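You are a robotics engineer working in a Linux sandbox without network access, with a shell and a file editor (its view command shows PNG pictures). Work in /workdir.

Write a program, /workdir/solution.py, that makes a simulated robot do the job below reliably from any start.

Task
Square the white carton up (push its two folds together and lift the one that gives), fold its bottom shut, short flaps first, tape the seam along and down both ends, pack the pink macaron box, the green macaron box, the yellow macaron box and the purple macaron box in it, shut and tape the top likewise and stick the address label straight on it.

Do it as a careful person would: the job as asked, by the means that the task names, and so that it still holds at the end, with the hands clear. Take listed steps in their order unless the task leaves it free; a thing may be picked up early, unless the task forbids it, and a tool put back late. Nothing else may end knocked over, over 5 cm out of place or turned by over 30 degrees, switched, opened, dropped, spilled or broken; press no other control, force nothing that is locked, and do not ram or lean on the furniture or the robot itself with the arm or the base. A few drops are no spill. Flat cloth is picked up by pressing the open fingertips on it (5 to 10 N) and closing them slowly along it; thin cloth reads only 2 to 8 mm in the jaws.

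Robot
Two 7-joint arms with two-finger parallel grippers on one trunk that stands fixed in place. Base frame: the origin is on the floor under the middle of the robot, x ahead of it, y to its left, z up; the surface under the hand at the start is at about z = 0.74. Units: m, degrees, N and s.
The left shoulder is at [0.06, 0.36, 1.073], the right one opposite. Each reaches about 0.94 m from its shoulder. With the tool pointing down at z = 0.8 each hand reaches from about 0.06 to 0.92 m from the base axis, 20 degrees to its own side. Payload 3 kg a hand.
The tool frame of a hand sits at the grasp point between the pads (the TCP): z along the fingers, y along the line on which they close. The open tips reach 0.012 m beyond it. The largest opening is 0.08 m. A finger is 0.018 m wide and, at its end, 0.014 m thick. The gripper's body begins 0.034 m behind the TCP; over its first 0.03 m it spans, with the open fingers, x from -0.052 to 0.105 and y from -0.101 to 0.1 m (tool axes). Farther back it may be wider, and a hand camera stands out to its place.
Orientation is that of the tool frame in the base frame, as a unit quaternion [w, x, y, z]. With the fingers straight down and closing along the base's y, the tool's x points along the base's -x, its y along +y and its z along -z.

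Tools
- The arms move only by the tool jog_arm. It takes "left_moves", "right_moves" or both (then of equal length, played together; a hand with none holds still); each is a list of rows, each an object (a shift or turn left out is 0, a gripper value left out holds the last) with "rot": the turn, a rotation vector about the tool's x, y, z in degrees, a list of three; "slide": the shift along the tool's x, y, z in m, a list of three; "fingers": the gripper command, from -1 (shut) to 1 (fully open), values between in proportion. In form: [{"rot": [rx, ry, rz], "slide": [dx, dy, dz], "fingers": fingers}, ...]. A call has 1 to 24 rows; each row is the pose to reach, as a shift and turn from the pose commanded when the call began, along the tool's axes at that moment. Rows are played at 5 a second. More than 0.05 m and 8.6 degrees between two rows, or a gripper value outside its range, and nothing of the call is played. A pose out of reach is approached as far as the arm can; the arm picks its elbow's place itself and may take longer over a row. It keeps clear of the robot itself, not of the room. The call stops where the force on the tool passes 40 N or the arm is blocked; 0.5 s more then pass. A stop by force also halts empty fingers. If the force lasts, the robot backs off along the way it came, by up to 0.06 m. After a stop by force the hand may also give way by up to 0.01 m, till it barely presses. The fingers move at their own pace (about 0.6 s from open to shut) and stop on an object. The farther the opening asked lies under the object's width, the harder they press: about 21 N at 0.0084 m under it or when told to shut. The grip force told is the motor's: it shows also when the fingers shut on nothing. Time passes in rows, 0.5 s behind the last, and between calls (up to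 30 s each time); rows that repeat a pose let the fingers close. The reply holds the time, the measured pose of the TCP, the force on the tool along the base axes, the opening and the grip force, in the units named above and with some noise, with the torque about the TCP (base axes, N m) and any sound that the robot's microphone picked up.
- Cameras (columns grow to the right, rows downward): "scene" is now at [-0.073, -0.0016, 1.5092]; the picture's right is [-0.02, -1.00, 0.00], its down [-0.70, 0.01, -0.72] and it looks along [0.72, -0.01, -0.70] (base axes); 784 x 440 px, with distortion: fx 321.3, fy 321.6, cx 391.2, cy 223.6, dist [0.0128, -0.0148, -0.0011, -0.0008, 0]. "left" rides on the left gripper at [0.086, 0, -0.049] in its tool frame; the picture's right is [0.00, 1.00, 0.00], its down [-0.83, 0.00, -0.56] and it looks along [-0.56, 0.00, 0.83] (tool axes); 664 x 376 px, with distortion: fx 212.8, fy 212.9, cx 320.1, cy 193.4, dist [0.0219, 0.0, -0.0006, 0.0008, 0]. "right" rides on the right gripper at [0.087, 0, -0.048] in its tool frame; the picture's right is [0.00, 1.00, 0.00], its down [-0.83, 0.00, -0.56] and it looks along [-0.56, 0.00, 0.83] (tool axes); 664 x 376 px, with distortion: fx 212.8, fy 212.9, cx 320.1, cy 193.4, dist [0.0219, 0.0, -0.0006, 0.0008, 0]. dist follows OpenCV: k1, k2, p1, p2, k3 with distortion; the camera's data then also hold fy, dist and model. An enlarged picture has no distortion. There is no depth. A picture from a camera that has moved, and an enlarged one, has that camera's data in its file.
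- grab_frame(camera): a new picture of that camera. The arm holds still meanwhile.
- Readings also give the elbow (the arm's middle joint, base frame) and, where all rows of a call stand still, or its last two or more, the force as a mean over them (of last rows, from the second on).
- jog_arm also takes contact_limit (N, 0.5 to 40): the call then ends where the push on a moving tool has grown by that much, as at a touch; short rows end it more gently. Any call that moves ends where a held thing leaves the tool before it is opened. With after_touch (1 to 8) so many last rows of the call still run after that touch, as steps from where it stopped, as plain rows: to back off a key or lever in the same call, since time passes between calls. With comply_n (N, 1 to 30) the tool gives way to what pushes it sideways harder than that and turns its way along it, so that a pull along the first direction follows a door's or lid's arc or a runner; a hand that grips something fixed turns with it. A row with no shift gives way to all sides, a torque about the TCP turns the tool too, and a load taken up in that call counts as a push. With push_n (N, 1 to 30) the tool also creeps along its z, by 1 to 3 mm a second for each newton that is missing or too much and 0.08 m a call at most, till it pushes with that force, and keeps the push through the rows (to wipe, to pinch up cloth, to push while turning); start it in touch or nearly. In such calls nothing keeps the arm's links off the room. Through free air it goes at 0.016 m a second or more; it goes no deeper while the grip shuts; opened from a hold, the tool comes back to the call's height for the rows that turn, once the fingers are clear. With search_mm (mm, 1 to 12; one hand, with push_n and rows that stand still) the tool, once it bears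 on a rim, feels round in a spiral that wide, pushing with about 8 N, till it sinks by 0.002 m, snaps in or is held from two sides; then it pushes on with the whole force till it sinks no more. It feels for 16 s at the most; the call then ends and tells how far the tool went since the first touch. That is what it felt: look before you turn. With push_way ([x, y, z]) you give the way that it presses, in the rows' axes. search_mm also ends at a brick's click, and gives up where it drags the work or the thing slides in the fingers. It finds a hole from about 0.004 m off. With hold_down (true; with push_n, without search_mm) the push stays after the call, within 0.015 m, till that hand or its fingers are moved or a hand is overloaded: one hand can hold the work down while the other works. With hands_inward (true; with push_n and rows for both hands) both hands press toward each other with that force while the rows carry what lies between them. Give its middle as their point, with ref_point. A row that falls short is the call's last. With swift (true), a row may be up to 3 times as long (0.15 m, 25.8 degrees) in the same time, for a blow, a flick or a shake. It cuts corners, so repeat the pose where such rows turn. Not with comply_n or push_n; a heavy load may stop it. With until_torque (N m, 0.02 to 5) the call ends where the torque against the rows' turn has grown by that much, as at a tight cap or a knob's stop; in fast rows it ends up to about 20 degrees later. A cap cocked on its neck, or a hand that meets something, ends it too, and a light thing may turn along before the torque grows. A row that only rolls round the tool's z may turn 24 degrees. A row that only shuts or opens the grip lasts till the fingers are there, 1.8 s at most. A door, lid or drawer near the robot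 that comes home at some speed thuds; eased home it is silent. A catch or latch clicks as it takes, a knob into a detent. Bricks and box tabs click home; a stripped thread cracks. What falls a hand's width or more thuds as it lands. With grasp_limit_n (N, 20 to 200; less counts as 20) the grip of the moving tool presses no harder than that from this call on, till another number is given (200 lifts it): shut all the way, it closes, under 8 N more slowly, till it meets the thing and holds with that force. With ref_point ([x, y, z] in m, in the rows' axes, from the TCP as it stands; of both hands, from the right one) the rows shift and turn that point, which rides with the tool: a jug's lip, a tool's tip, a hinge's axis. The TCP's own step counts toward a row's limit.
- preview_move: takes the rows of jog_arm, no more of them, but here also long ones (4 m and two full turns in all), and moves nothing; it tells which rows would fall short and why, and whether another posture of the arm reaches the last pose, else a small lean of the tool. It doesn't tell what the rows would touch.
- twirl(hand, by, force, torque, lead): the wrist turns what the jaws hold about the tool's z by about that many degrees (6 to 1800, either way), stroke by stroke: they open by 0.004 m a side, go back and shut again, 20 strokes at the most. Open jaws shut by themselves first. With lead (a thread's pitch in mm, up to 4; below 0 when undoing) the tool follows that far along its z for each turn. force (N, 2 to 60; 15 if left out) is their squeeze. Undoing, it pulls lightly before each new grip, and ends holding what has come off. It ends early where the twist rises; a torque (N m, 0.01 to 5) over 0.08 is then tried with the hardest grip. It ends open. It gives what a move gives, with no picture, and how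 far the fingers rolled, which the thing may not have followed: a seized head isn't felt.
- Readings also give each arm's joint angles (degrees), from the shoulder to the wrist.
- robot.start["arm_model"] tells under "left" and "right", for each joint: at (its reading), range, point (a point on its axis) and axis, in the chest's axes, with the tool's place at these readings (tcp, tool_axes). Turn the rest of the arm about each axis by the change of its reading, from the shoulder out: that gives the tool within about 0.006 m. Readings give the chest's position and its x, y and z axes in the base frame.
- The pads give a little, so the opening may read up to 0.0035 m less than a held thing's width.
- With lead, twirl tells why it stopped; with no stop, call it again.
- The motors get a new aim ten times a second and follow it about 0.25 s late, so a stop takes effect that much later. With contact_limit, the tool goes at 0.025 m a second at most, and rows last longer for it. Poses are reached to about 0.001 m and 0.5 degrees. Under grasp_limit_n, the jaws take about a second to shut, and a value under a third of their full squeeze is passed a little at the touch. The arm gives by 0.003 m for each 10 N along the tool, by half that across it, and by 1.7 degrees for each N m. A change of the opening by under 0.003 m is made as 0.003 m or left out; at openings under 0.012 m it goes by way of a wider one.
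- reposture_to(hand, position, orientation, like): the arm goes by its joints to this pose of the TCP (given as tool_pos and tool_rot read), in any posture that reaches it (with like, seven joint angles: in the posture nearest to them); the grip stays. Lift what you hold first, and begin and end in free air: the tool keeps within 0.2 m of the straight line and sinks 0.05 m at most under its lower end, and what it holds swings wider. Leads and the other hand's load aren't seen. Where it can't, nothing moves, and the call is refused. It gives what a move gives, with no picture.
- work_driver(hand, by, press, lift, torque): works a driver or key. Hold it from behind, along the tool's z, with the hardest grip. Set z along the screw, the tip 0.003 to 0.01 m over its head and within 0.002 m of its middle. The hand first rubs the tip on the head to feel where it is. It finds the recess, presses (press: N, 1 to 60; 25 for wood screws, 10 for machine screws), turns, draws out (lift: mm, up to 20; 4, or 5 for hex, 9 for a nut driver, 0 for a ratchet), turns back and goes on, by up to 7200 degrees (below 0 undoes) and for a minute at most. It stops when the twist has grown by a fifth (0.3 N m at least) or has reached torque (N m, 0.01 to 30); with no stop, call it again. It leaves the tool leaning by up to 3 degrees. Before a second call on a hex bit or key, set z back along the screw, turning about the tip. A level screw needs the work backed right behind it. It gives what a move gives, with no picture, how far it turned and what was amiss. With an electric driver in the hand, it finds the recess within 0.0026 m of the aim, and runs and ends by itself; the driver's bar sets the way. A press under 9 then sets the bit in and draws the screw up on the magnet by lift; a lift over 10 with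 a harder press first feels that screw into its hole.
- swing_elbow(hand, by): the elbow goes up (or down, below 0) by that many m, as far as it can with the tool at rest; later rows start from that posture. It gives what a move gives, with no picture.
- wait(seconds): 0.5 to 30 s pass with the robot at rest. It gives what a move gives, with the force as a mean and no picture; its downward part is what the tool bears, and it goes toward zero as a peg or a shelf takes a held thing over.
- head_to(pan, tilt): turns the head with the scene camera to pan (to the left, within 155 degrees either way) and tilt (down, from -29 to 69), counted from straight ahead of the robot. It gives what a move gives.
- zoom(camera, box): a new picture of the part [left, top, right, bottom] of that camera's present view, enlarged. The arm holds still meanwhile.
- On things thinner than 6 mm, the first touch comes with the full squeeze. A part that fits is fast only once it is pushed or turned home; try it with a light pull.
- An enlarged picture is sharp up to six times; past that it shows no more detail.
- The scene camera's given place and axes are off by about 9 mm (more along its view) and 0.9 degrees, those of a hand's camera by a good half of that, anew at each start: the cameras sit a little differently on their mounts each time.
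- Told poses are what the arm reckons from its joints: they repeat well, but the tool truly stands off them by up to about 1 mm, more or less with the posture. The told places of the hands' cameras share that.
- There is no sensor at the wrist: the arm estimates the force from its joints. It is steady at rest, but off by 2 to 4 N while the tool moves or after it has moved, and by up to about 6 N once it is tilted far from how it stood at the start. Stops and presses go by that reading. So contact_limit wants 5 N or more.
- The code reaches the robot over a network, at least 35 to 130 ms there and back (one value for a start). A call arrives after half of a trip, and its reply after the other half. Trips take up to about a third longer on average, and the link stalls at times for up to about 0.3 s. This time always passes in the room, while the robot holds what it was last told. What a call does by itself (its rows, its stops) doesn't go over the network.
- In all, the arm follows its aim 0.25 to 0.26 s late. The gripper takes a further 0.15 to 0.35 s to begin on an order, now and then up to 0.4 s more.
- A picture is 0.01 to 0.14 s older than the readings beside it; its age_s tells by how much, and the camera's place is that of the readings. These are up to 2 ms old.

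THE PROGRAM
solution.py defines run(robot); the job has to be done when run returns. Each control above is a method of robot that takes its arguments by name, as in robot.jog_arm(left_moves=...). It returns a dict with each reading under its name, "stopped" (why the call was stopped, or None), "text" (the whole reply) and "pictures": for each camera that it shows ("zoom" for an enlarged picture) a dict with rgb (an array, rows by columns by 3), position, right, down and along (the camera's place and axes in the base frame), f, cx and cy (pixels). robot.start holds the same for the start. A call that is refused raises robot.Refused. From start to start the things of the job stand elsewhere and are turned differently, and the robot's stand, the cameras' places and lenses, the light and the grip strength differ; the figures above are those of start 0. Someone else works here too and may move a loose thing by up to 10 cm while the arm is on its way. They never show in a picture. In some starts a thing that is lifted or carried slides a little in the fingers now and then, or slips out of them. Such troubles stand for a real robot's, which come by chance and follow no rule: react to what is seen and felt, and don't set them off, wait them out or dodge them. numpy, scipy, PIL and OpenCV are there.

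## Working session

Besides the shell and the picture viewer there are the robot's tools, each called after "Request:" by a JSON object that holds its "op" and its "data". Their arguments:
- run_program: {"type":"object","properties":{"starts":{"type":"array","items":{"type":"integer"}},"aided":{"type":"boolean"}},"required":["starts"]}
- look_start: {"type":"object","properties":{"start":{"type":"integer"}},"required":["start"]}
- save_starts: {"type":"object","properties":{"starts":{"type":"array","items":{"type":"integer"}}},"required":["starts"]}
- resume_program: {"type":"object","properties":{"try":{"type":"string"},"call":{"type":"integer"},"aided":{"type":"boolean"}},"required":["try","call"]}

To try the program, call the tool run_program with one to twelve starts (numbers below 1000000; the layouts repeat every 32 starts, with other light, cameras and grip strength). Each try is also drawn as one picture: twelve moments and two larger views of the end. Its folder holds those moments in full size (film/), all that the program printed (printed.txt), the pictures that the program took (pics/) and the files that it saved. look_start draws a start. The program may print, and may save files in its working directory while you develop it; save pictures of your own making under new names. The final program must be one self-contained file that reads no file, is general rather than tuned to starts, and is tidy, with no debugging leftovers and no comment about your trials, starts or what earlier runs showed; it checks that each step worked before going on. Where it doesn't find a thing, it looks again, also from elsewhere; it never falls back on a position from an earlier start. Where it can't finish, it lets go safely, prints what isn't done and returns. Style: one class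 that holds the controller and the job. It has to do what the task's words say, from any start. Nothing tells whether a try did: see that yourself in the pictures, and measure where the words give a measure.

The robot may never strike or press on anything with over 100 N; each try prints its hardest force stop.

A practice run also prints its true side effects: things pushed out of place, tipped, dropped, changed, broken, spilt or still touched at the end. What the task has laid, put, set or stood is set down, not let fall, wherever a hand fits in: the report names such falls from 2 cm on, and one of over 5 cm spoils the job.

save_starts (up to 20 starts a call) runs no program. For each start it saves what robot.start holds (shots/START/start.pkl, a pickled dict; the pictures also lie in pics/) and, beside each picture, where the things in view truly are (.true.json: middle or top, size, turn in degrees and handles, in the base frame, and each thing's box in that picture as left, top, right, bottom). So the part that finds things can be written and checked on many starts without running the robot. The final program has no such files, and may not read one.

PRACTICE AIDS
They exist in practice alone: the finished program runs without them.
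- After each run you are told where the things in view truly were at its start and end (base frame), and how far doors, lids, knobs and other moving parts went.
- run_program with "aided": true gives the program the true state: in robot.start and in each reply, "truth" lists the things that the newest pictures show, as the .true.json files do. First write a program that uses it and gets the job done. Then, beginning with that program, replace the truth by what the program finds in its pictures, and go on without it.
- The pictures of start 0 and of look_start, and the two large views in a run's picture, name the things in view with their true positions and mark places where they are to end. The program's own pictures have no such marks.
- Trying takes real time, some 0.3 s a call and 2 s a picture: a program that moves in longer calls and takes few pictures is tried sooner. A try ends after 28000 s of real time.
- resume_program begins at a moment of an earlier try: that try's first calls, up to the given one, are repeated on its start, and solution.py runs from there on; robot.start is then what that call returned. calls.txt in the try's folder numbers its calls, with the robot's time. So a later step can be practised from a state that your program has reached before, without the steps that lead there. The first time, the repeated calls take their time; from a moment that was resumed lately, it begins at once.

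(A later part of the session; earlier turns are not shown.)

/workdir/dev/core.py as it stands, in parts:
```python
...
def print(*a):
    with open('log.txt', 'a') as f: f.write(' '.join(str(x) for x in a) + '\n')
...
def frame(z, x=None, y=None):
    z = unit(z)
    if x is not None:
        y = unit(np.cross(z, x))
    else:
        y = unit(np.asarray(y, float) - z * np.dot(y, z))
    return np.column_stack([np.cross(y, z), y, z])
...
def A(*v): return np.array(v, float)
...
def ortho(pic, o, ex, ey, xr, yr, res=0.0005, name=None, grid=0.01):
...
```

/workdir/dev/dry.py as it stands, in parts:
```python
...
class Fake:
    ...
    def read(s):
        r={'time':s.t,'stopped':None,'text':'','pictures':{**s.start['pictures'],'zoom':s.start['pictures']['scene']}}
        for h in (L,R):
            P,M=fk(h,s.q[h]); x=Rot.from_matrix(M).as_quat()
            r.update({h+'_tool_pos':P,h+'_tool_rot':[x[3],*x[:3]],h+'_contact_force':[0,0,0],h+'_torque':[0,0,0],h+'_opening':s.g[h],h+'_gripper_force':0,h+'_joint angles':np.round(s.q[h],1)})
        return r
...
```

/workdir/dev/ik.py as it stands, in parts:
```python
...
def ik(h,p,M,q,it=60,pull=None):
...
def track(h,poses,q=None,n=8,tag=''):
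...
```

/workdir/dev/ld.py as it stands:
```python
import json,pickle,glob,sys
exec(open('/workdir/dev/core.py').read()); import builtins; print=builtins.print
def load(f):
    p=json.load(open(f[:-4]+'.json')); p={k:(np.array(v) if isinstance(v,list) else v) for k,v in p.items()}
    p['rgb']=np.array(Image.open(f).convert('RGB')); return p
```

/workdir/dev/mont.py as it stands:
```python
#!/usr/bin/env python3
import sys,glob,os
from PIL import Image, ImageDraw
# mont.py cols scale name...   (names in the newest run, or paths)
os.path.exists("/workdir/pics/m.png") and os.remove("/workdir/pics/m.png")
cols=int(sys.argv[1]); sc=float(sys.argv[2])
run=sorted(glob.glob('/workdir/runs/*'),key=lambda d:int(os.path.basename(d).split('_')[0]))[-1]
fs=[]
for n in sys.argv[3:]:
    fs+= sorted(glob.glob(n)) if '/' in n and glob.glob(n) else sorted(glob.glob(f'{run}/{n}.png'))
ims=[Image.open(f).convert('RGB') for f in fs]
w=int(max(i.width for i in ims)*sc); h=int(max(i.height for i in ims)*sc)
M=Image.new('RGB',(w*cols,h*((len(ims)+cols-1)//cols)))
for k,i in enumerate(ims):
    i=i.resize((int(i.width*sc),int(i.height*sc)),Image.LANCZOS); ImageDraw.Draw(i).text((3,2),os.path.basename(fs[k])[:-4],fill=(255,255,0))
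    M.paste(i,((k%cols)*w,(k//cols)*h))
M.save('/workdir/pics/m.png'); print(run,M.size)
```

View /workdir/start0/pics/000_scene.png

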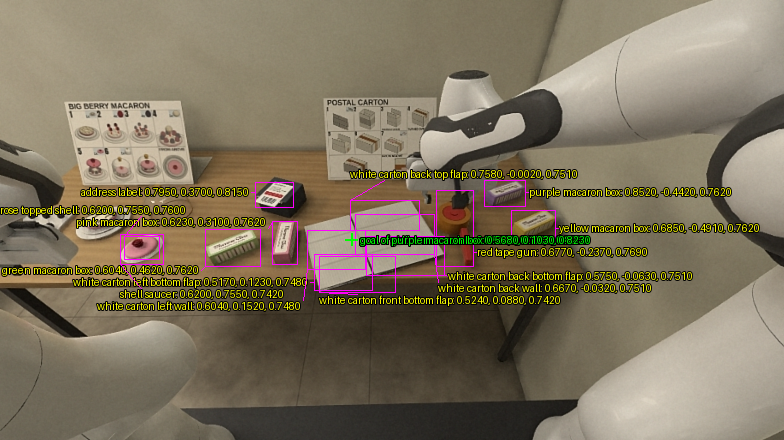

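```bash
cd /workdir; ls pics runs/002_start12 runs/003_start12 runs/024_start76 runs/022_start76 | head -120; cat runs/022_start76/log.txt | cut -c1-220
```

```text
pics:
layouts.png
m.png
m0.png
m1.png

runs/002_start12:
calls.txt
carton.png
film
film.png
gun.png
label.png
pics
printed.txt
rsheet.png
sheet.png
solution.py

runs/003_start12:
calls.txt
film
film.png
g_side.png
g_side2.png
g_top.png
g_top2.png
g_top_full.png
l_front.png
l_side.png
l_top.png
pics
printed.txt
sheet1.png
sheet2.png
sheet3.png
solution.py

runs/022_start76:
calls.txt
film
film.png
g4.png
log.txt
pics
printed.txt
solution.py
t90.png
up.png

runs/024_start76:
a.png
b.png
c.png
calls.txt
d.png
e.png
f.png
film
film.png
g.png
h.png
log.txt
pics
printed.txt
solution.py
    C[0.555, 0.125, 0.876] yaw-172 tilt90 bbf=89.6 btf=1.4 bw=92.4 fbf=89.5 ftf=1.2 in[0.566, 0.044, 0.926] rbf=89.7 rtf=0.1 rw=87.6
in-0.002 #1 t=169/41 L p[0.5547 0.1027 0.949 ] F[-2.3  0.2 13.7] o0.0696 R p[0.3031 0.008  1.0532] F[-0.4 -1.2 -2.5] o0.0220 
[-0.12, 0.11, 0.31] [ 0.0001 -0.0001 -0.0001] [ 0.0746 -0.3594 -0.0237]
in0.002 #2 t=169/43 L p[0.5548 0.1027 0.949 ] F[-1.8  0.3 13.5] o0.0696 R p[0.3058 0.0086 1.0532] F[-2.  -2.4 -0.9] o0.0220 heard: rip
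[-0.36, 0.49, 0.39] [-0.0012 -0.     -0.0001] [ 0.0139  0.5089 -0.0192]
in0.005 #3 t=170/45 L p[0.5556 0.1028 0.9489] F[ 0.3  2.1 12.7] o0.0696 R p[0.3081 0.0092 1.0526] F[-4. -3. -3.] o0.0220 
[-0.18, 0.84, 0.4] [-0.0019  0.0002 -0.0007] [-0.0865  0.8361  0.0037]
in0.008 #4 t=171/47 L p[0.5563 0.1031 0.9489] F[ 3.2  1.4 12.6] o0.0693 R p[0.3114 0.0097 1.052 ] F[-7.1 -2.8 -3.6] o0.0220 
[-0.21, 0.95, 0.09] [-0.0015  0.0002 -0.0013] [-0.1869  1.1633  0.0266]
down1 #5 t=172/50 L p[0.5563 0.1032 0.9489] F[ 3.6  1.6 11.6] o0.0693 R p[0.3114 0.0093 1.035 ] F[-5.  -3.  -2.6] o0.0220 heard: rip
[-0.25, 1.0, 0.33]
down2 #6 t=174/54 L p[0.5563 0.1033 0.9489] F[ 2.   1.6 13.8] o0.0693 R p[0.3114 0.0094 1.0045] F[-5.5 -3.3 -0.8] o0.0220 heard: rip
[-0.31, 0.85, 0.27]
cut-48 #7 t=175/57 L p[0.5563 0.1033 0.9489] F[ 3.1  1.8 12.5] o0.0693 R p[0.3287 0.0113 1.0196] F[-5.7 -4.2 -3.4] o0.0220 
[-0.19, 0.92, -0.16]
cut-42 #8 t=176/60 L p[0.5563 0.1033 0.9489] F[ 2.4  2.1 13.2] o0.0693 R p[0.3432 0.013  1.0305] F[-2.9 -2.6 -4.8] o0.0220 heard: snap
[-0.02, 0.66, 0.0]
cut-36 #9 t=177/64 L p[0.5566 0.1035 0.9489] F[ 3.7  2.6 12.7] o0.0693 R p[0.3561 0.0162 1.0405] F[-8.5 -3.3  1.7] o0.0220 
[-0.34, 0.7, -0.17]
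off #10 t=180/72 L p[0.5564 0.1035 0.9489] F[ 2.9  2.7 12.6] o0.0693 R p[0.3664 0.0168 1.1554] F[ 1.5 -2.1 -4. ] o0.0220 
    C[0.556, 0.126, 0.876] yaw-171 tilt90 bbf=89.5 btf=0.8 bw=92.4 fbf=89.5 ftf=1.6 in[0.569, 0.046, 0.926] rbf=89.7 rtf=0.1 rw=87.6
away #12 t=187/93 L p[0.5558 0.103  0.9489] F[ 2.2  0.3 14.1] o0.0693 R p[ 0.5681 -0.2625  0.7897] F[-1.2  2.6 -3.3] o0.0220 
down #13 t=188/97 L p[0.5558 0.103  0.9489] F[ 2.2  0.7 13.9] o0.0693 R p[ 0.5679 -0.2634  0.7682] F[ 0.2  0.9 -3.1] o0.0220 
    C[0.555, 0.128, 0.876] yaw-171 tilt90 bbf=89.5 btf=1.1 bw=92.4 fbf=89.5 ftf=1.6 in[0.568, 0.047, 0.926] rbf=89.7 rtf=0.1 rw=87.6
{'name': 'red tape gun', 'centre': [0.609, -0.248, 0.769], 'size': [0.307, 0.125, 0.058], 'yaw': -2.0, 'tilt': 0, 'foot_top_z': [0.74, 0.798], 'handles': [[0.515, -0.262, 0.769]]}
beside #19 t=199/116 L p[0.5454 0.1693 0.8737] F[ 0.4 -0.7  3.8] o0.0795 R p[ 0.5809 -0.0833  0.879 ] F[ 0.1 -1.   1.4] o0.0800 
[ -21.8   28.6   23.1  132.7   89.1   68.3 -159.3] [ -38.4   52.5   52.9  117.3   56.4   51.  -141.4]
squeeze #20 t=201/119 L p[0.5508 0.1393 0.8736] F[2.2 7.2 4.8] o0.0798 R p[ 0.5774 -0.0524  0.8788] F[ 0.9 -9.6  1.9] o0.0800 
    C[0.556, 0.125, 0.876] yaw-172 tilt90 bbf=89.5 btf=1.0 bw=92.4 fbf=89.5 ftf=1.1 in[0.568, 0.044, 0.926] rbf=89.7 rtf=0.1 rw=87.6
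lift #21 t=202/122 L p[0.5504 0.1393 0.947 ] F[ 1.8  7.1 -0.8] o0.0795 R p[ 0.577  -0.0524  0.9527] F[ 0.2 -7.5  1.1] o0.0800 
    C[0.556, 0.125, 0.95] yaw-172 tilt90 bbf=89.5 btf=0.9 bw=92.4 fbf=89.5 ftf=1.0 in[0.568, 0.044, 0.999] rbf=89.7 rtf=0.1 rw=87.6
90 #22 t=205/128 L p[0.5503 0.1378 0.946 ] F[-1.4  5.8  8.1] o0.0800 R p[ 0.5778 -0.0517  0.9492] F[ 2.1 -8.5 -2.9] o0.0800 
    C[0.556, 0.124, 0.944] yaw47 tilt89 bbf=89.4 btf=0.9 bw=92.4 fbf=89.5 ftf=1.0 in[0.614, 0.048, 0.944] rbf=89.7 rtf=0.1 rw=87.6
180 #24 t=209/139 L p[0.5498 0.1399 0.8829] F[0.6 8.1 2.4] o0.0798 R p[ 0.5785 -0.0552  0.8877] F[ 2.6 -8.8 -0.9] o0.0800 
    C[0.55, 0.122, 0.865] yaw8 tilt86 bbf=89.4 btf=0.9 bw=92.4 fbf=89.5 ftf=4.9 in[0.563, 0.038, 0.821] lbf=89.7 ltf=-0.0 lw=87.6 rbf=89.7 rw=87.6
down #26 t=212/144 L p[0.55   0.1408 0.7988] F[0.1 7.1 5.3] o0.0795 R p[ 0.5784 -0.0546  0.8055] F[  0.5 -10.    5. ] o0.0800 
    C[0.549, 0.124, 0.797] yaw8 tilt89 bbf=89.4 btf=0.9 bw=92.4 fbf=89.5 ftf=1.4 lbf=89.7 ltf=-0.0 lw=87.6 rbf=89.7 rtf=0.1 rw=87.6
free #27 t=215/148 L p[0.5437 0.18   1.0021] F[1.1 0.8 1. ] o0.0795 R p[ 0.5819 -0.0949  1.0078] F[-0.9  0.   0.3] o0.0800 
    C[0.549, 0.124, 0.797] yaw8 tilt89 bbf=89.4 btf=0.9 bw=92.4 fbf=89.5 ftf=1.4 ltf=-0.0 lw=87.6 rtf=0.1 rw=87.6
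None
```

```bash
cd /workdir/dev; ./mont.py 2 1.0 ../runs/003_start12/sheet1.png ../runs/003_start12/sheet2.png ../runs/003_start12/sheet3.png ../runs/022_start76/up.png
```

```text
/workdir/runs/024_start76 (1568, 886)
```

View /workdir/pics/m.png

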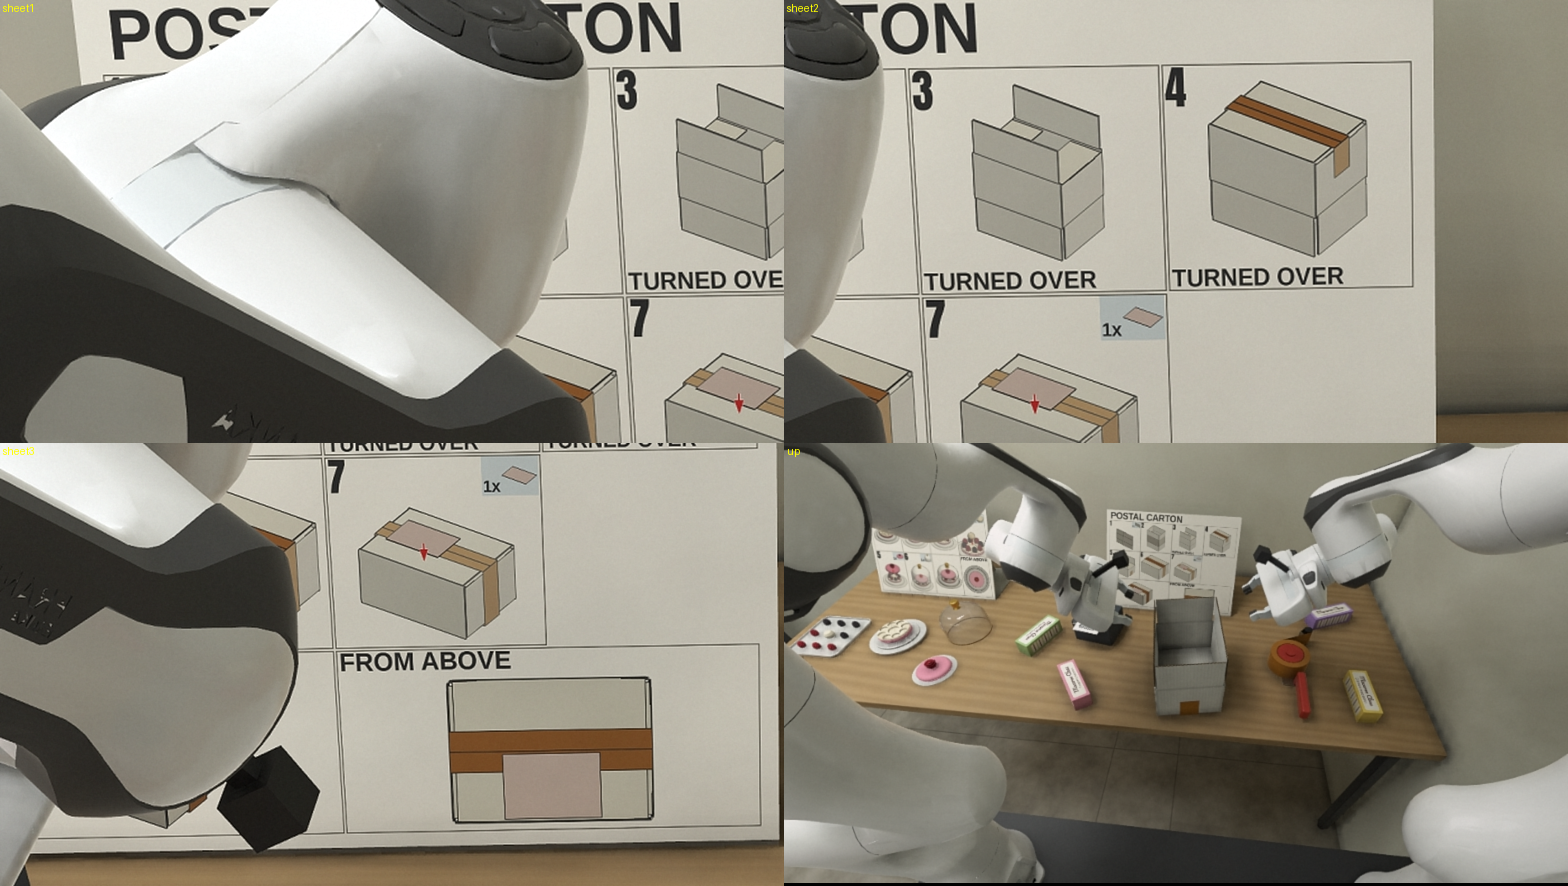

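View /workdir/pics/layouts.png

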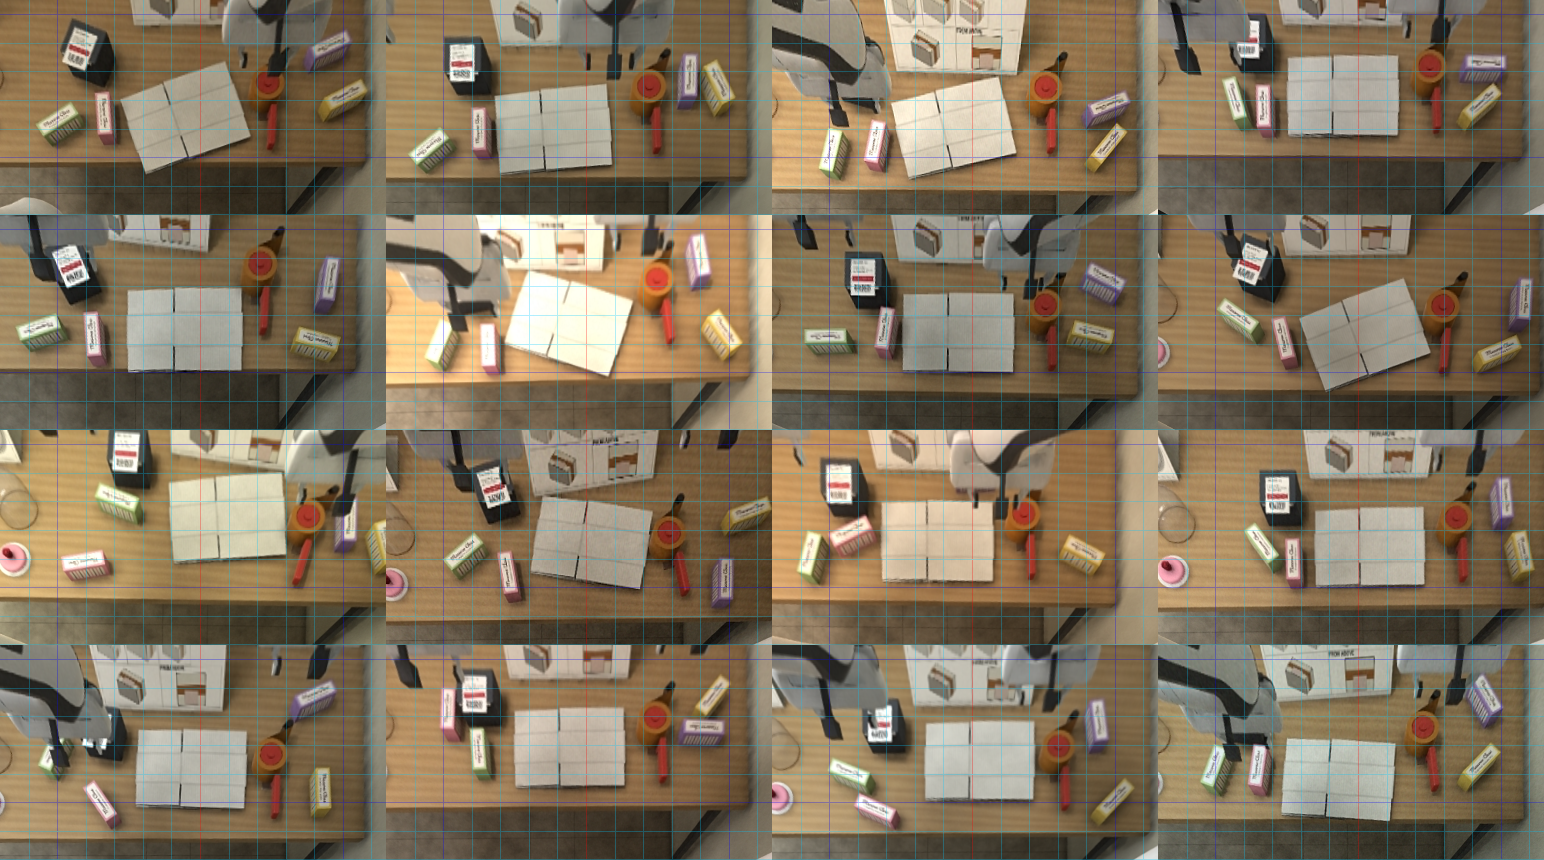

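```bash
cd /workdir; df -h . | tail -1; ls runs/024_start76/pics | head -20; cat runs/024_start76/pics/*zoom.json | head -c 900; echo; cat start0/pics/000_left.json; echo; head -5 runs/024_start76/calls.txt | cut -c1-200; tail -3 runs/024_start76/calls.txt | cut -c1-200; python3 - <<'E'
import pickle,json
s=pickle.load(open('shots/0/start.pkl','rb')); print(s.keys()); print({k:(v if k!='rgb' else v.shape) for k,v in s['pictures']['scene'].items()}); print(s['arm_model']['left']['range'],s['arm_model']['right']['range'])
for n in range(16):
    T={}
    for c in ('scene','left','right'):
        T.update({x['name']:x for x in json.load(open(f'shots/{n}/pics/000_{c}.true.json'))['things']})
    print(n,[(k,v.get('centre'),v.get('size'),v.get('yaw'),v.get('tilt')) for k,v in T.items() if 'leaflet' in k or 'sheet' in k])
print(list(T))
E
```

```text
/dev/vda        252G  1.7G   80G   3% /
172_zoom.json
172_zoom.png
176_scene.json
176_scene.png
177_zoom.json
177_zoom.png
179_zoom.json
179_zoom.png
181_zoom.json
181_zoom.png
183_zoom.json
183_zoom.png
185_zoom.json
185_zoom.png
187_zoom.json
187_zoom.png
189_zoom.json
189_zoom.png
192_zoom.json
192_zoom.png
{"position": [-0.0775, 0.0091, 1.5028], "right": [0.105, -0.9945, 0.0], "down": [-0.743, -0.0785, -0.6646], "along": [0.661, 0.0698, -0.7472], "f": 1592.0, "cx": 905.4, "cy": 533.3, "age_s": 0.05}{"position": [-0.0774, 0.0089, 1.5028], "right": [0.105, -0.9945, -0.0001], "down": [-0.7431, -0.0784, -0.6646], "along": [0.6609, 0.0698, -0.7472], "f": 2091.6, "cx": 408.2, "cy": 519.8, "age_s": 0.054}{"position": [-0.0776, 0.0091, 1.5028], "right": [0.105, -0.9945, 0.0], "down": [-0.743, -0.0785, -0.6647], "along": [0.661, 0.0698, -0.7471], "f": 2091.6, "cx": 408.2, "cy": 519.8, "age_s": 0.033}{"position": [-0.0775, 0.0091, 1.5028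], "right": [0.105, -0.9945, 0.0], "down": [-0.743, -0.0785, -0.6646], "along": [0.661, 0.0698, -0.7472], "f": 2091.6, "cx": 408.2, "cy": 519.8, "age_s": 0.038}{"position": [-0.0775, 0.0091, 1.5028], "right": [0.105, -0.9945, 0.0], "down": [-0.743, -0.0785, -0.6647],
{"position": [0.2492, 0.676, 1.049], "right": [0.0007, 1.0, 0.0003], "down": [0.8267, -0.0008, 0.5626], "along": [0.5626, -0.0002, -0.8267], "f": 212.8, "cx": 320.1, "cy": 193.4, "fy": 212.9, "dist": [0.0219, 0.0, -0.0006, 0.0008, 0], "model": "radial", "age_s": 0.021}
1 3.8 s jog_arm
2 4.9 s jog_arm
3 6.7 s jog_arm
4 7.6 s jog_arm
5 9.9 s jog_arm
148 238.8 s zoom
149 241.2 s jog_arm
150 241.2 s zoom
dict_keys(['stopped', 'text', 'time', 'left_tool_pos', 'left_tool_rot', 'left_contact_force', 'left_torque', 'left_opening', 'left_gripper_force', 'left_joint angles', 'left_elbow', 'right_tool_pos', 'right_tool_rot', 'right_contact_force', 'right_torque', 'right_opening', 'right_gripper_force', 'right_joint angles', 'right_elbow', 'chest position', 'chest axes', 'head pan, tilt', 'pictures', 'arm_model'])
{'position': array([-0.073 , -0.0016,  1.5092]), 'right': array([-0.0166, -0.9999,  0.    ]), 'down': array([-0.6982,  0.0116, -0.7158]), 'along': array([ 0.7157, -0.0119, -0.6983]), 'f': 321.3, 'cx': 391.2, 'cy': 223.6, 'fy': 321.6, 'dist': array([ 0.0128, -0.0148, -0.0011, -0.0008,  0.    ]), 'model': 'radial', 'age_s': 0.039, 'rgb': (440, 784, 3)}
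[[-164.0, 164.0], [-99.0, 99.0], [-164.0, 164.0], [6.0, 174.0], [-164.0, 164.0], [-33.0, 179.0], [-209.0, 119.0]] [[-164.0, 164.0], [-99.0, 99.0], [-164.0, 164.0], [6.0, 174.0], [-164.0, 164.0], [-33.0, 179.0], [-209.0, 119.0]]
0 []
1 []
2 []
3 []
4 []
5 []
6 []
7 []
8 []
9 []
10 []
11 []
12 []
13 []
14 []
15 []
['pink macaron box', 'white carton inside', 'green macaron box', 'yellow macaron box', 'purple macaron box', 'address label', 'white carton left bottom flap', 'white carton front bottom flap', 'white carton left wall', 'white carton left top flap', 'white carton right bottom flap', 'white carton right wall', 'white carton front top flap', 'white carton back bottom flap', 'red tape gun', 'white carton back wall']
```

```bash
cd /workdir; cat runs/011_start76/log.txt | cut -c1-200 | head -70; cat runs/020_start76/log.txt | cut -c1-200 | head -5; cat runs/019_start76/log.txt | cut -c1-200 | head -40
```

```text
down #5 t=10/16 L p[0.5237 0.2657 0.754 ] F[1.1 1.7 0.2] o0.0252 R p[ 0.5092 -0.1629  0.7542] F[ 1.4  1.4 -0.7] o0.0249 
arc #7 t=15/28 L p[0.5234 0.2348 0.8557] F[ 2.3 11.1  3.6] o0.0252 R p[ 0.509  -0.1501  0.7529] F[ -1.8 -14.8   7.6] o0.0246 
    C[0.543, 0.122, 0.792] yaw-92 tilt26 bbf=0.0 btf=0.0 bw=151.9 fbf=0.1 in[0.492, 0.088, 0.866] lbf=0.0 ltf=0.0 lw=28.1 rbf=-0.0
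air #8 t=19/36 L p[0.5223 0.2048 0.9626] F[0.5 3.7 0.2] o0.0252 R p[ 0.5109 -0.102   0.9625] F[ 0.  -2.3 -0.4] o0.0249 
    C[0.539, 0.096, 0.889] yaw-94 tilt34 bbf=0.0 btf=0.0 bw=89.4 fbf=0.1 ftf=0.1 in[0.491, 0.052, 0.959] lbf=0.0 ltf=0.0 lw=90.6 rbf=-0.0
pitch30 #9 t=21/40 L p[0.5233 0.2059 0.9625] F[1.8 1.7 0.2] o0.0252 R p[ 0.5127 -0.1021  0.9623] F[ 0.2 -1.7 -1.5] o0.0249 
    C[0.502, 0.098, 0.889] yaw-112 tilt45 bbf=0.0 btf=0.0 bw=90.0 fbf=0.1 ftf=0.1 in[0.494, 0.053, 0.973] lbf=0.0 ltf=0.0 lw=90.0 rbf=-0.0
[-16.5  13.3  25.7 120.1  23.8  74.9 -86.9] [ -9.5  14.7  29.9 120.1  29.4  67.4 -76.8]
pitch60 #10 t=23/44 L p[0.5236 0.2053 0.9615] F[ 0.7 -0.8 -0.6] o0.0252 R p[ 0.5132 -0.1023  0.9615] F[-0.9 -3.5 -2. ] o0.0249 
    C[0.468, 0.098, 0.907] yaw-123 tilt67 bbf=0.0 btf=0.0 bw=89.8 fbf=0.1 ftf=0.1 in[0.503, 0.052, 0.982] lbf=0.0 ltf=0.0 lw=90.2 rbf=-0.0
[-14.8  32.7  23.7  99.2  21.9 103.7 -70.9] [ -9.7  32.9  28.  101.3  29.4  94.8 -63. ]
pitch75 #11 t=24/47 L p[0.5243 0.2053 0.961 ] F[0.1 1.5 1.8] o0.0252 R p[ 0.513  -0.1017  0.9608] F[-0.3 -3.7 -0.2] o0.0249 
    C[0.456, 0.099, 0.921] yaw-125 tilt80 bbf=0.0 btf=0.0 bw=89.8 fbf=0.1 ftf=0.1 in[0.51, 0.051, 0.984] lbf=0.0 ltf=0.0 lw=90.2 rbf=-0.0
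[-13.9  42.3  23.   89.7  24.3 116.5 -62.3] [ -9.7  41.9  27.6  93.4  32.4 106.3 -55. ]
pitch90 #12 t=25/49 L p[0.5245 0.2048 0.9605] F[ 1.3 -1.1 -0.1] o0.0252 R p[ 0.5132 -0.1018  0.9601] F[-0.7 -6.1 -1.1] o0.0249 
    C[0.449, 0.098, 0.938] yaw-125 tilt93 bbf=0.0 btf=0.0 bw=90.2 fbf=0.1 ftf=0.1 in[0.518, 0.05, 0.984] lbf=0.0 ltf=0.0 lw=89.8 rbf=-0.0
[-13.5  50.8  22.3  82.7  29.3 127.3 -52.4] [-10.   50.1  27.6  87.6  37.2 115.8 -46.3]
set #14 t=28/55 L p[0.5382 0.205  0.9015] F[0.9 0.5 4.8] o0.0252 R p[ 0.5267 -0.1024  0.9004] F[-0.5 -4.5 -1. ] o0.0249 
    C[0.466, 0.097, 0.876] yaw-124 tilt90 bbf=0.0 bw=91.6 fbf=0.1 in[0.533, 0.051, 0.926] lbf=0.0 ltf=0.0 lw=88.4 rbf=-0.0 rtf=0.1 rw=88.4
bend100 #15 t=29/57 L p[0.5379 0.1934 0.9014] F[ 0.2 -0.5  2.8] o0.0252 R p[ 0.5279 -0.09    0.9007] F[ 0.7 -5.9 -1.7] o0.0249 
    C[0.461, 0.089, 0.876] yaw-127 tilt90 bbf=0.0 bw=81.3 fbf=0.1 in[0.526, 0.04, 0.926] lbf=0.0 ltf=0.0 lw=98.7 rbf=-0.0 rtf=0.1 rw=98.7
bend110 #16 t=30/59 L p[0.5368 0.1806 0.9013] F[ 2.2 -0.5  1.7] o0.0252 R p[ 0.528  -0.0775  0.9013] F[ 1.  -4.9 -1.4] o0.0249 
    C[0.475, 0.067, 0.877] yaw-119 tilt90 bbf=-0.0 bw=75.9 fbf=0.1 in[0.546, 0.027, 0.926] lbf=0.0 ltf=0.0 lw=104.1 rbf=-0.0 rtf=0.1 rw=104.1
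bend120 #17 t=30/61 L p[0.535  0.1671 0.9011] F[ 1.  -0.7 -0.2] o0.0252 R p[ 0.5284 -0.064   0.9006] F[-1.2 -3.9 -0.8] o0.0249 
    C[0.463, 0.059, 0.876] yaw-126 tilt90 bbf=-0.0 bw=60.3 fbf=0.1 in[0.53, 0.012, 0.926] lbf=0.0 ltf=0.0 lw=119.7 rbf=-0.0 rtf=0.1 rw=119.7
 #19 t=32/66 L p[0.5349 0.1673 0.9011] F[ 0.8 -0.9  0.4] o0.0252 R p[ 0.5284 -0.064   0.9008] F[-1.2 -3.3 -0.8] o0.0249 
    C[0.463, 0.059, 0.876] yaw-126 tilt90 bbf=-0.0 bw=60.4 fbf=0.1 in[0.53, 0.012, 0.926] lbf=0.0 ltf=0.0 lw=119.6 rbf=-0.0 rtf=0.1 rw=119.6
 #20 t=34/69 L p[0.5349 0.1673 0.9011] F[ 0.9 -0.9  0.5] o0.0252 R p[ 0.5284 -0.064   0.9008] F[-1.1 -3.3 -0.8] o0.0249 
    C[0.463, 0.059, 0.876] yaw-126 tilt90 bbf=-0.0 bw=60.4 fbf=0.1 in[0.53, 0.012, 0.926] lbf=0.0 ltf=0.0 lw=119.6 rbf=-0.0 rtf=0.1 rw=119.6
 #21 t=35/72 L p[0.5349 0.1673 0.9011] F[ 0.9 -0.8  0.5] o0.0252 R p[ 0.5284 -0.064   0.9008] F[-1.2 -3.2 -0.8] o0.0249 
    C[0.463, 0.059, 0.876] yaw-126 tilt90 bbf=-0.0 bw=60.4 fbf=0.1 in[0.53, 0.012, 0.926] lbf=0.0 ltf=0.0 lw=119.6 rbf=-0.0 rtf=0.1 rw=119.6
back105 #22 t=37/74 L p[0.5374 0.187  0.901 ] F[ 0.3 -0.8  3.1] o0.0252 R p[ 0.5277 -0.0833  0.9013] F[-0.9 -3.2 -1.5] o0.0249 
    C[0.476, 0.072, 0.876] yaw-118 tilt90 bbf=-0.0 bw=81.5 fbf=0.1 in[0.548, 0.034, 0.926] lbf=0.0 ltf=0.0 lw=98.5 rbf=-0.0 rtf=0.1 rw=98.5
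back90 #23 t=38/77 L p[0.5385 0.2045 0.9008] F[ 1.5 -3.   1.6] o0.0252 R p[ 0.5272 -0.1014  0.9007] F[ 0.3 -2.7 -0.8] o0.0249 
    C[0.481, 0.084, 0.876] yaw-114 tilt90 bbf=-0.0 bw=94.9 fbf=0.1 in[0.556, 0.05, 0.926] lbf=0.0 ltf=0.0 lw=85.1 rbf=-0.0 rtf=0.1 rw=85.1
back75 #24 t=39/79 L p[0.5393 0.2213 0.9011] F[ 0.4 -2.8  3.7] o0.0252 R p[ 0.5268 -0.1185  0.9008] F[ 1.  -3.1 -0.7] o0.0249 
    C[0.481, 0.084, 0.876] yaw-114 tilt90 bbf=-0.0 bw=94.9 fbf=0.1 in[0.556, 0.05, 0.926] lbf=0.0 ltf=0.0 lw=85.1 rbf=-0.0 rtf=0.1 rw=85.1
back60 #25 t=40/80 L p[0.5393 0.234  0.9008] F[-0.3 -1.   1.2] o0.0252 R p[ 0.526  -0.131   0.9005] F[-0.5 -2.8 -1.5] o0.0249 
    C[0.481, 0.084, 0.876] yaw-114 tilt90 bbf=-0.0 bw=94.9 fbf=0.1 in[0.556, 0.05, 0.926] lbf=0.0 ltf=0.0 lw=85.1 rbf=-0.0 rtf=0.1 rw=85.1
    C[0.481, 0.084, 0.876] yaw-114 tilt90 bbf=-0.0 bw=94.9 fbf=0.1 in[0.556, 0.05, 0.926] lbf=0.0 ltf=0.0 lw=85.1 rbf=-0.0 rtf=0.1 rw=85.1
    C[0.481, 0.084, 0.876] yaw-114 tilt90 bbf=-0.0 bw=94.9 fbf=0.1 in[0.556, 0.05, 0.926] lbf=0.0 ltf=0.0 lw=85.1 rbf=-0.0 rtf=0.1 rw=85.1
    C[0.555, 0.125, 0.876] yaw-172 tilt90 bbf=89.5 btf=1.3 bw=92.4 fbf=89.4 in[0.566, 0.044, 0.926] lbf=89.7 rbf=89.7 rtf=0.1 rw=87.6
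free #1 t=148/91 L p[0.4887 0.0328 0.9981] F[1.3 1.9 1.4] o0.0496 R p[0.6272 0.0528 1.1266] F[ 1.  -2.2  2.1] o0.0220 
    C[0.555, 0.125, 0.876] yaw-172 tilt90 bbf=89.5 bw=92.4 fbf=89.4 in[0.566, 0.044, 0.926] lbf=89.7 lw=87.6 rbf=89.7 rtf=0.1 rw=87.6
side #2 t=152/102 L p[0.5405 0.2018 1.0295] F[ 0.4 -0.5  1.1] o0.0696 R p[0.6268 0.0531 1.1266] F[ 1.1 -3.8  1.5] o0.0220 
    C[0.555, 0.125, 0.876] yaw-172 tilt90 bbf=89.5 bw=92.4 fbf=89.4 ftf=1.3 in[0.566, 0.044, 0.926] lbf=89.7 lw=87.6 rbf=89.7 rw=87.6
    C[0.555, 0.125, 0.876] yaw-172 tilt90 bbf=52.4 bw=92.4 fbf=51.8 ftf=1.4 in[0.566, 0.044, 0.926] lbf=88.8 lw=87.6 rbf=88.8 rw=87.6
grip #3 t=120/76 L p[0.5231 0.229  1.1011] F[1.7 0.6 0.1] o0.0696 R p[ 0.5679 -0.2617  0.7677] F[-1.3  0.7  3.9] o0.0220 
[[-1.  0.  0.]
 [-0.  1.  0.]
 [ 0.  0. -1.]] [-0.1815  0.034  -0.001 ]
ready #5 t=127/93 L p[0.5234 0.2291 1.1008] F[-0.6  0.3  0.6] o0.0696 R p[0.7752 0.075  1.1629] F[ 0.3 -1.6 -5.3] o0.0220 
[ 0.7 58.3 39.2 51.5 61.3 67.7 88.5]
hold #7 t=132/106 L p[0.4892 0.0329 0.9478] F[ 2.1  3.2 12.4] o0.0490 R p[0.7751 0.0746 1.1631] F[ 0.1 -2.9 -3.4] o0.0220 
    C[0.555, 0.125, 0.876] yaw-172 tilt90 bbf=90.3 btf=1.4 bw=92.4 fbf=90.3 in[0.566, 0.044, 0.926] lbf=90.0 rbf=90.0 rtf=0.1 rw=87.6
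low #9 t=135/115 L p[0.4892 0.0329 0.9477] F[ 2.2  2.5 12.7] o0.0490 R p[0.7751 0.0753 1.056 ] F[-0.7 -2.8 -2.6] o0.0220 
   STOP: stopped in row 8 (right hand): the force on the tool changed by as much as was asked; the commanded 
touch #10 t=138/120 L p[0.4891 0.033  0.9501] F[0.2 2.4 5.1] o0.0493 R p[0.7537 0.0723 1.0558] F[ 0.5 -2.3 -2.9] o0.0220 heard: rip
    C[0.555, 0.125, 0.876] yaw-172 tilt90 bbf=88.1 bw=92.4 fbf=88.1 in[0.566, 0.044, 0.926] lbf=89.7 lw=87.6 rbf=89.7 rtf=0.1 rw=87.6
s0 0.12783778085760858 0.13119999999999998
up1 #11 t=139/124 L p[0.4887 0.0329 0.9502] F[-1.4  2.8  6.1] o0.0493 R p[0.7541 0.0711 1.0814] F[ 4.4 -1.  -4.2] o0.0220 heard: rip
    C[0.554, 0.125, 0.877] yaw-172 tilt90 bbf=88.1 bw=92.4 fbf=88.1 in[0.566, 0.044, 0.926] lbf=89.7 lw=87.6 rbf=89.7 rtf=0.1 rw=87.6
up2 #12 t=141/127 L p[0.4891 0.0329 0.9501] F[0.  2.8 5. ] o0.0493 R p[0.754  0.0712 1.1074] F[ 3.8 -1.7 -0.5] o0.0220 
    C[0.555, 0.125, 0.876] yaw-172 tilt90 bbf=88.1 bw=92.4 fbf=88.1 in[0.566, 0.044, 0.926] lbf=89.7 lw=87.6 rbf=89.7 rtf=0.1 rw=87.6
corner #13 t=143/135 L p[0.489  0.0329 0.9499] F[0.  3.5 3.5] o0.0496 R p[0.7126 0.0667 1.1276] F[ 2.1 -2.9  2.2] o0.0220 heard: rip
    C[0.555, 0.125, 0.876] yaw-172 tilt90 bbf=88.1 bw=92.4 fbf=88.9 in[0.566, 0.044, 0.926] lbf=89.7 lw=87.6 rbf=89.7 rtf=0.1 rw=87.6
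top1 #15 t=146/143 L p[0.489  0.0333 0.9488] F[0.  3.4 3.3] o0.0496 R p[0.6665 0.0592 1.1264] F[ 2.3 -2.7  3.1] o0.0220 heard: rip
    C[0.555, 0.125, 0.876] yaw-172 tilt90 bbf=89.5 bw=92.4 fbf=89.4 in[0.566, 0.044, 0.926] lbf=89.7 lw=87.6 rbf=89.7 rtf=0.1 rw=87.6
top2 #16 t=147/147 L p[0.489  0.0333 0.9488] F[0.2 2.9 3.2] o0.0496 R p[0.6271 0.0527 1.1264] F[ 2.3 -2.5  2.6] o0.0220 heard: rip
    C[0.555, 0.125, 0.876] yaw-172 tilt90 bbf=89.5 bw=92.4 fbf=89.4 in[0.566, 0.044, 0.926] lbf=89.7 lw=87.6 rbf=89.7 rtf=0.1 rw=87.6
['white carton', 'pink macaron box', 'white carton inside', 'green macaron box', 'yellow macaron box', 'purple macaron box', 'address label', 'white carton right bottom flap', 'red tape gun', 'white c
5.78 times; it has an f, cx and cy of its own
```

```bash
cd /workdir/dev; cat > t3.py <<'E'
exec(open('/workdir/dev/ik.py').read())
for h,s in ((L,1),(R,-1)):
    t=np.radians(10); M=frame(-Z*np.cos(t)-s*Y*np.sin(t),x=s*Y)
    track(h,[(A(.54,s*.28,1.13),M)])
# wood extent from start pictures
for s in range(16):
    st=pickle.load(open(f'../shots/{s}/start.pkl','rb')); pic=st['pictures']['scene']
    im=ortho(pic,A(0,0,.74),Y,X,(-.5,.5),(.3,1.1),res=.004,grid=0).astype(float)+4
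    ch=np.log(im[...,2]/im[...,0]); gr=np.log(im[...,1]/im[...,0])
    prof=np.percentile(ch[:,25:-25],20,axis=1); w=np.percentile(prof,25); fl=np.median(prof[:12])
    i=np.argmax(prof<(w+fl)/2)
    col=ch[:,100:150]; wood=(np.abs(col-w)<.15).mean(1); back=np.where(wood>.5)[0].max()
    print(s,'edge %.3f'%(.3+i*.004),'wood %.2f floor %.2f'%(w,fl),'back %.3f'%(.3+back*.004), 'rgb',np.median(im[i+3:i+8].reshape(-1,3),0))
E
python3 t3.py
```

```text
 l q [ 14. -14.  -8. 125.   9.  67. -87.] err 0.000 0.0 worst 0.000 elb [0.07 0.37 1.4 ] wr [0.45 0.32 1.33]
 r q [ 21. -14. -14. 125.   7.  67. -85.] err 0.000 0.0 worst 0.000 elb [ 0.07 -0.38  1.4 ] wr [ 0.45 -0.32  1.33]
0 edge 0.468 wood -0.70 floor -0.49 back 0.964 rgb [101.  79.  51.]
1 edge 0.420 wood -0.62 floor -0.41 back 0.888 rgb [114.   94.   65.5]
2 edge 0.376 wood -0.67 floor -0.45 back 0.792 rgb [164. 130.  89.]
3 edge 0.492 wood -0.59 floor -0.33 back 0.960 rgb [116.5  95.   66. ]
4 edge 0.500 wood -0.57 floor -0.32 back 0.932 rgb [122. 104.  76.]
5 edge 0.460 wood -0.71 floor -0.47 back 0.956 rgb [174. 133.  90.]
6 edge 0.416 wood -0.59 floor -0.36 back 0.880 rgb [92.5 76.  51. ]
7 edge 0.424 wood -0.64 floor -0.41 back 0.912 rgb [113.  90.  62.]
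8 edge 0.440 wood -0.65 floor -0.48 back 0.952 rgb [129. 103.  66.]
9 edge 0.376 wood -0.69 floor -0.48 back 0.844 rgb [123.  96.  65.]
10 edge 0.436 wood -0.79 floor -0.53 back 0.828 rgb [132.  98.  61.]
11 edge 0.424 wood -0.60 floor -0.38 back 0.880 rgb [141. 114.  80.]
12 edge 0.364 wood -0.57 floor -0.34 back 0.820 rgb [133. 109.  78.]
13 edge 0.472 wood -0.66 floor -0.44 back 0.932 rgb [123.   95.5  65.5]
14 edge 0.384 wood -0.54 floor -0.33 back 0.836 rgb [141. 118.  86.]
15 edge 0.428 wood -0.55 floor -0.31 back 0.868 rgb [106.  91.  67.]
```

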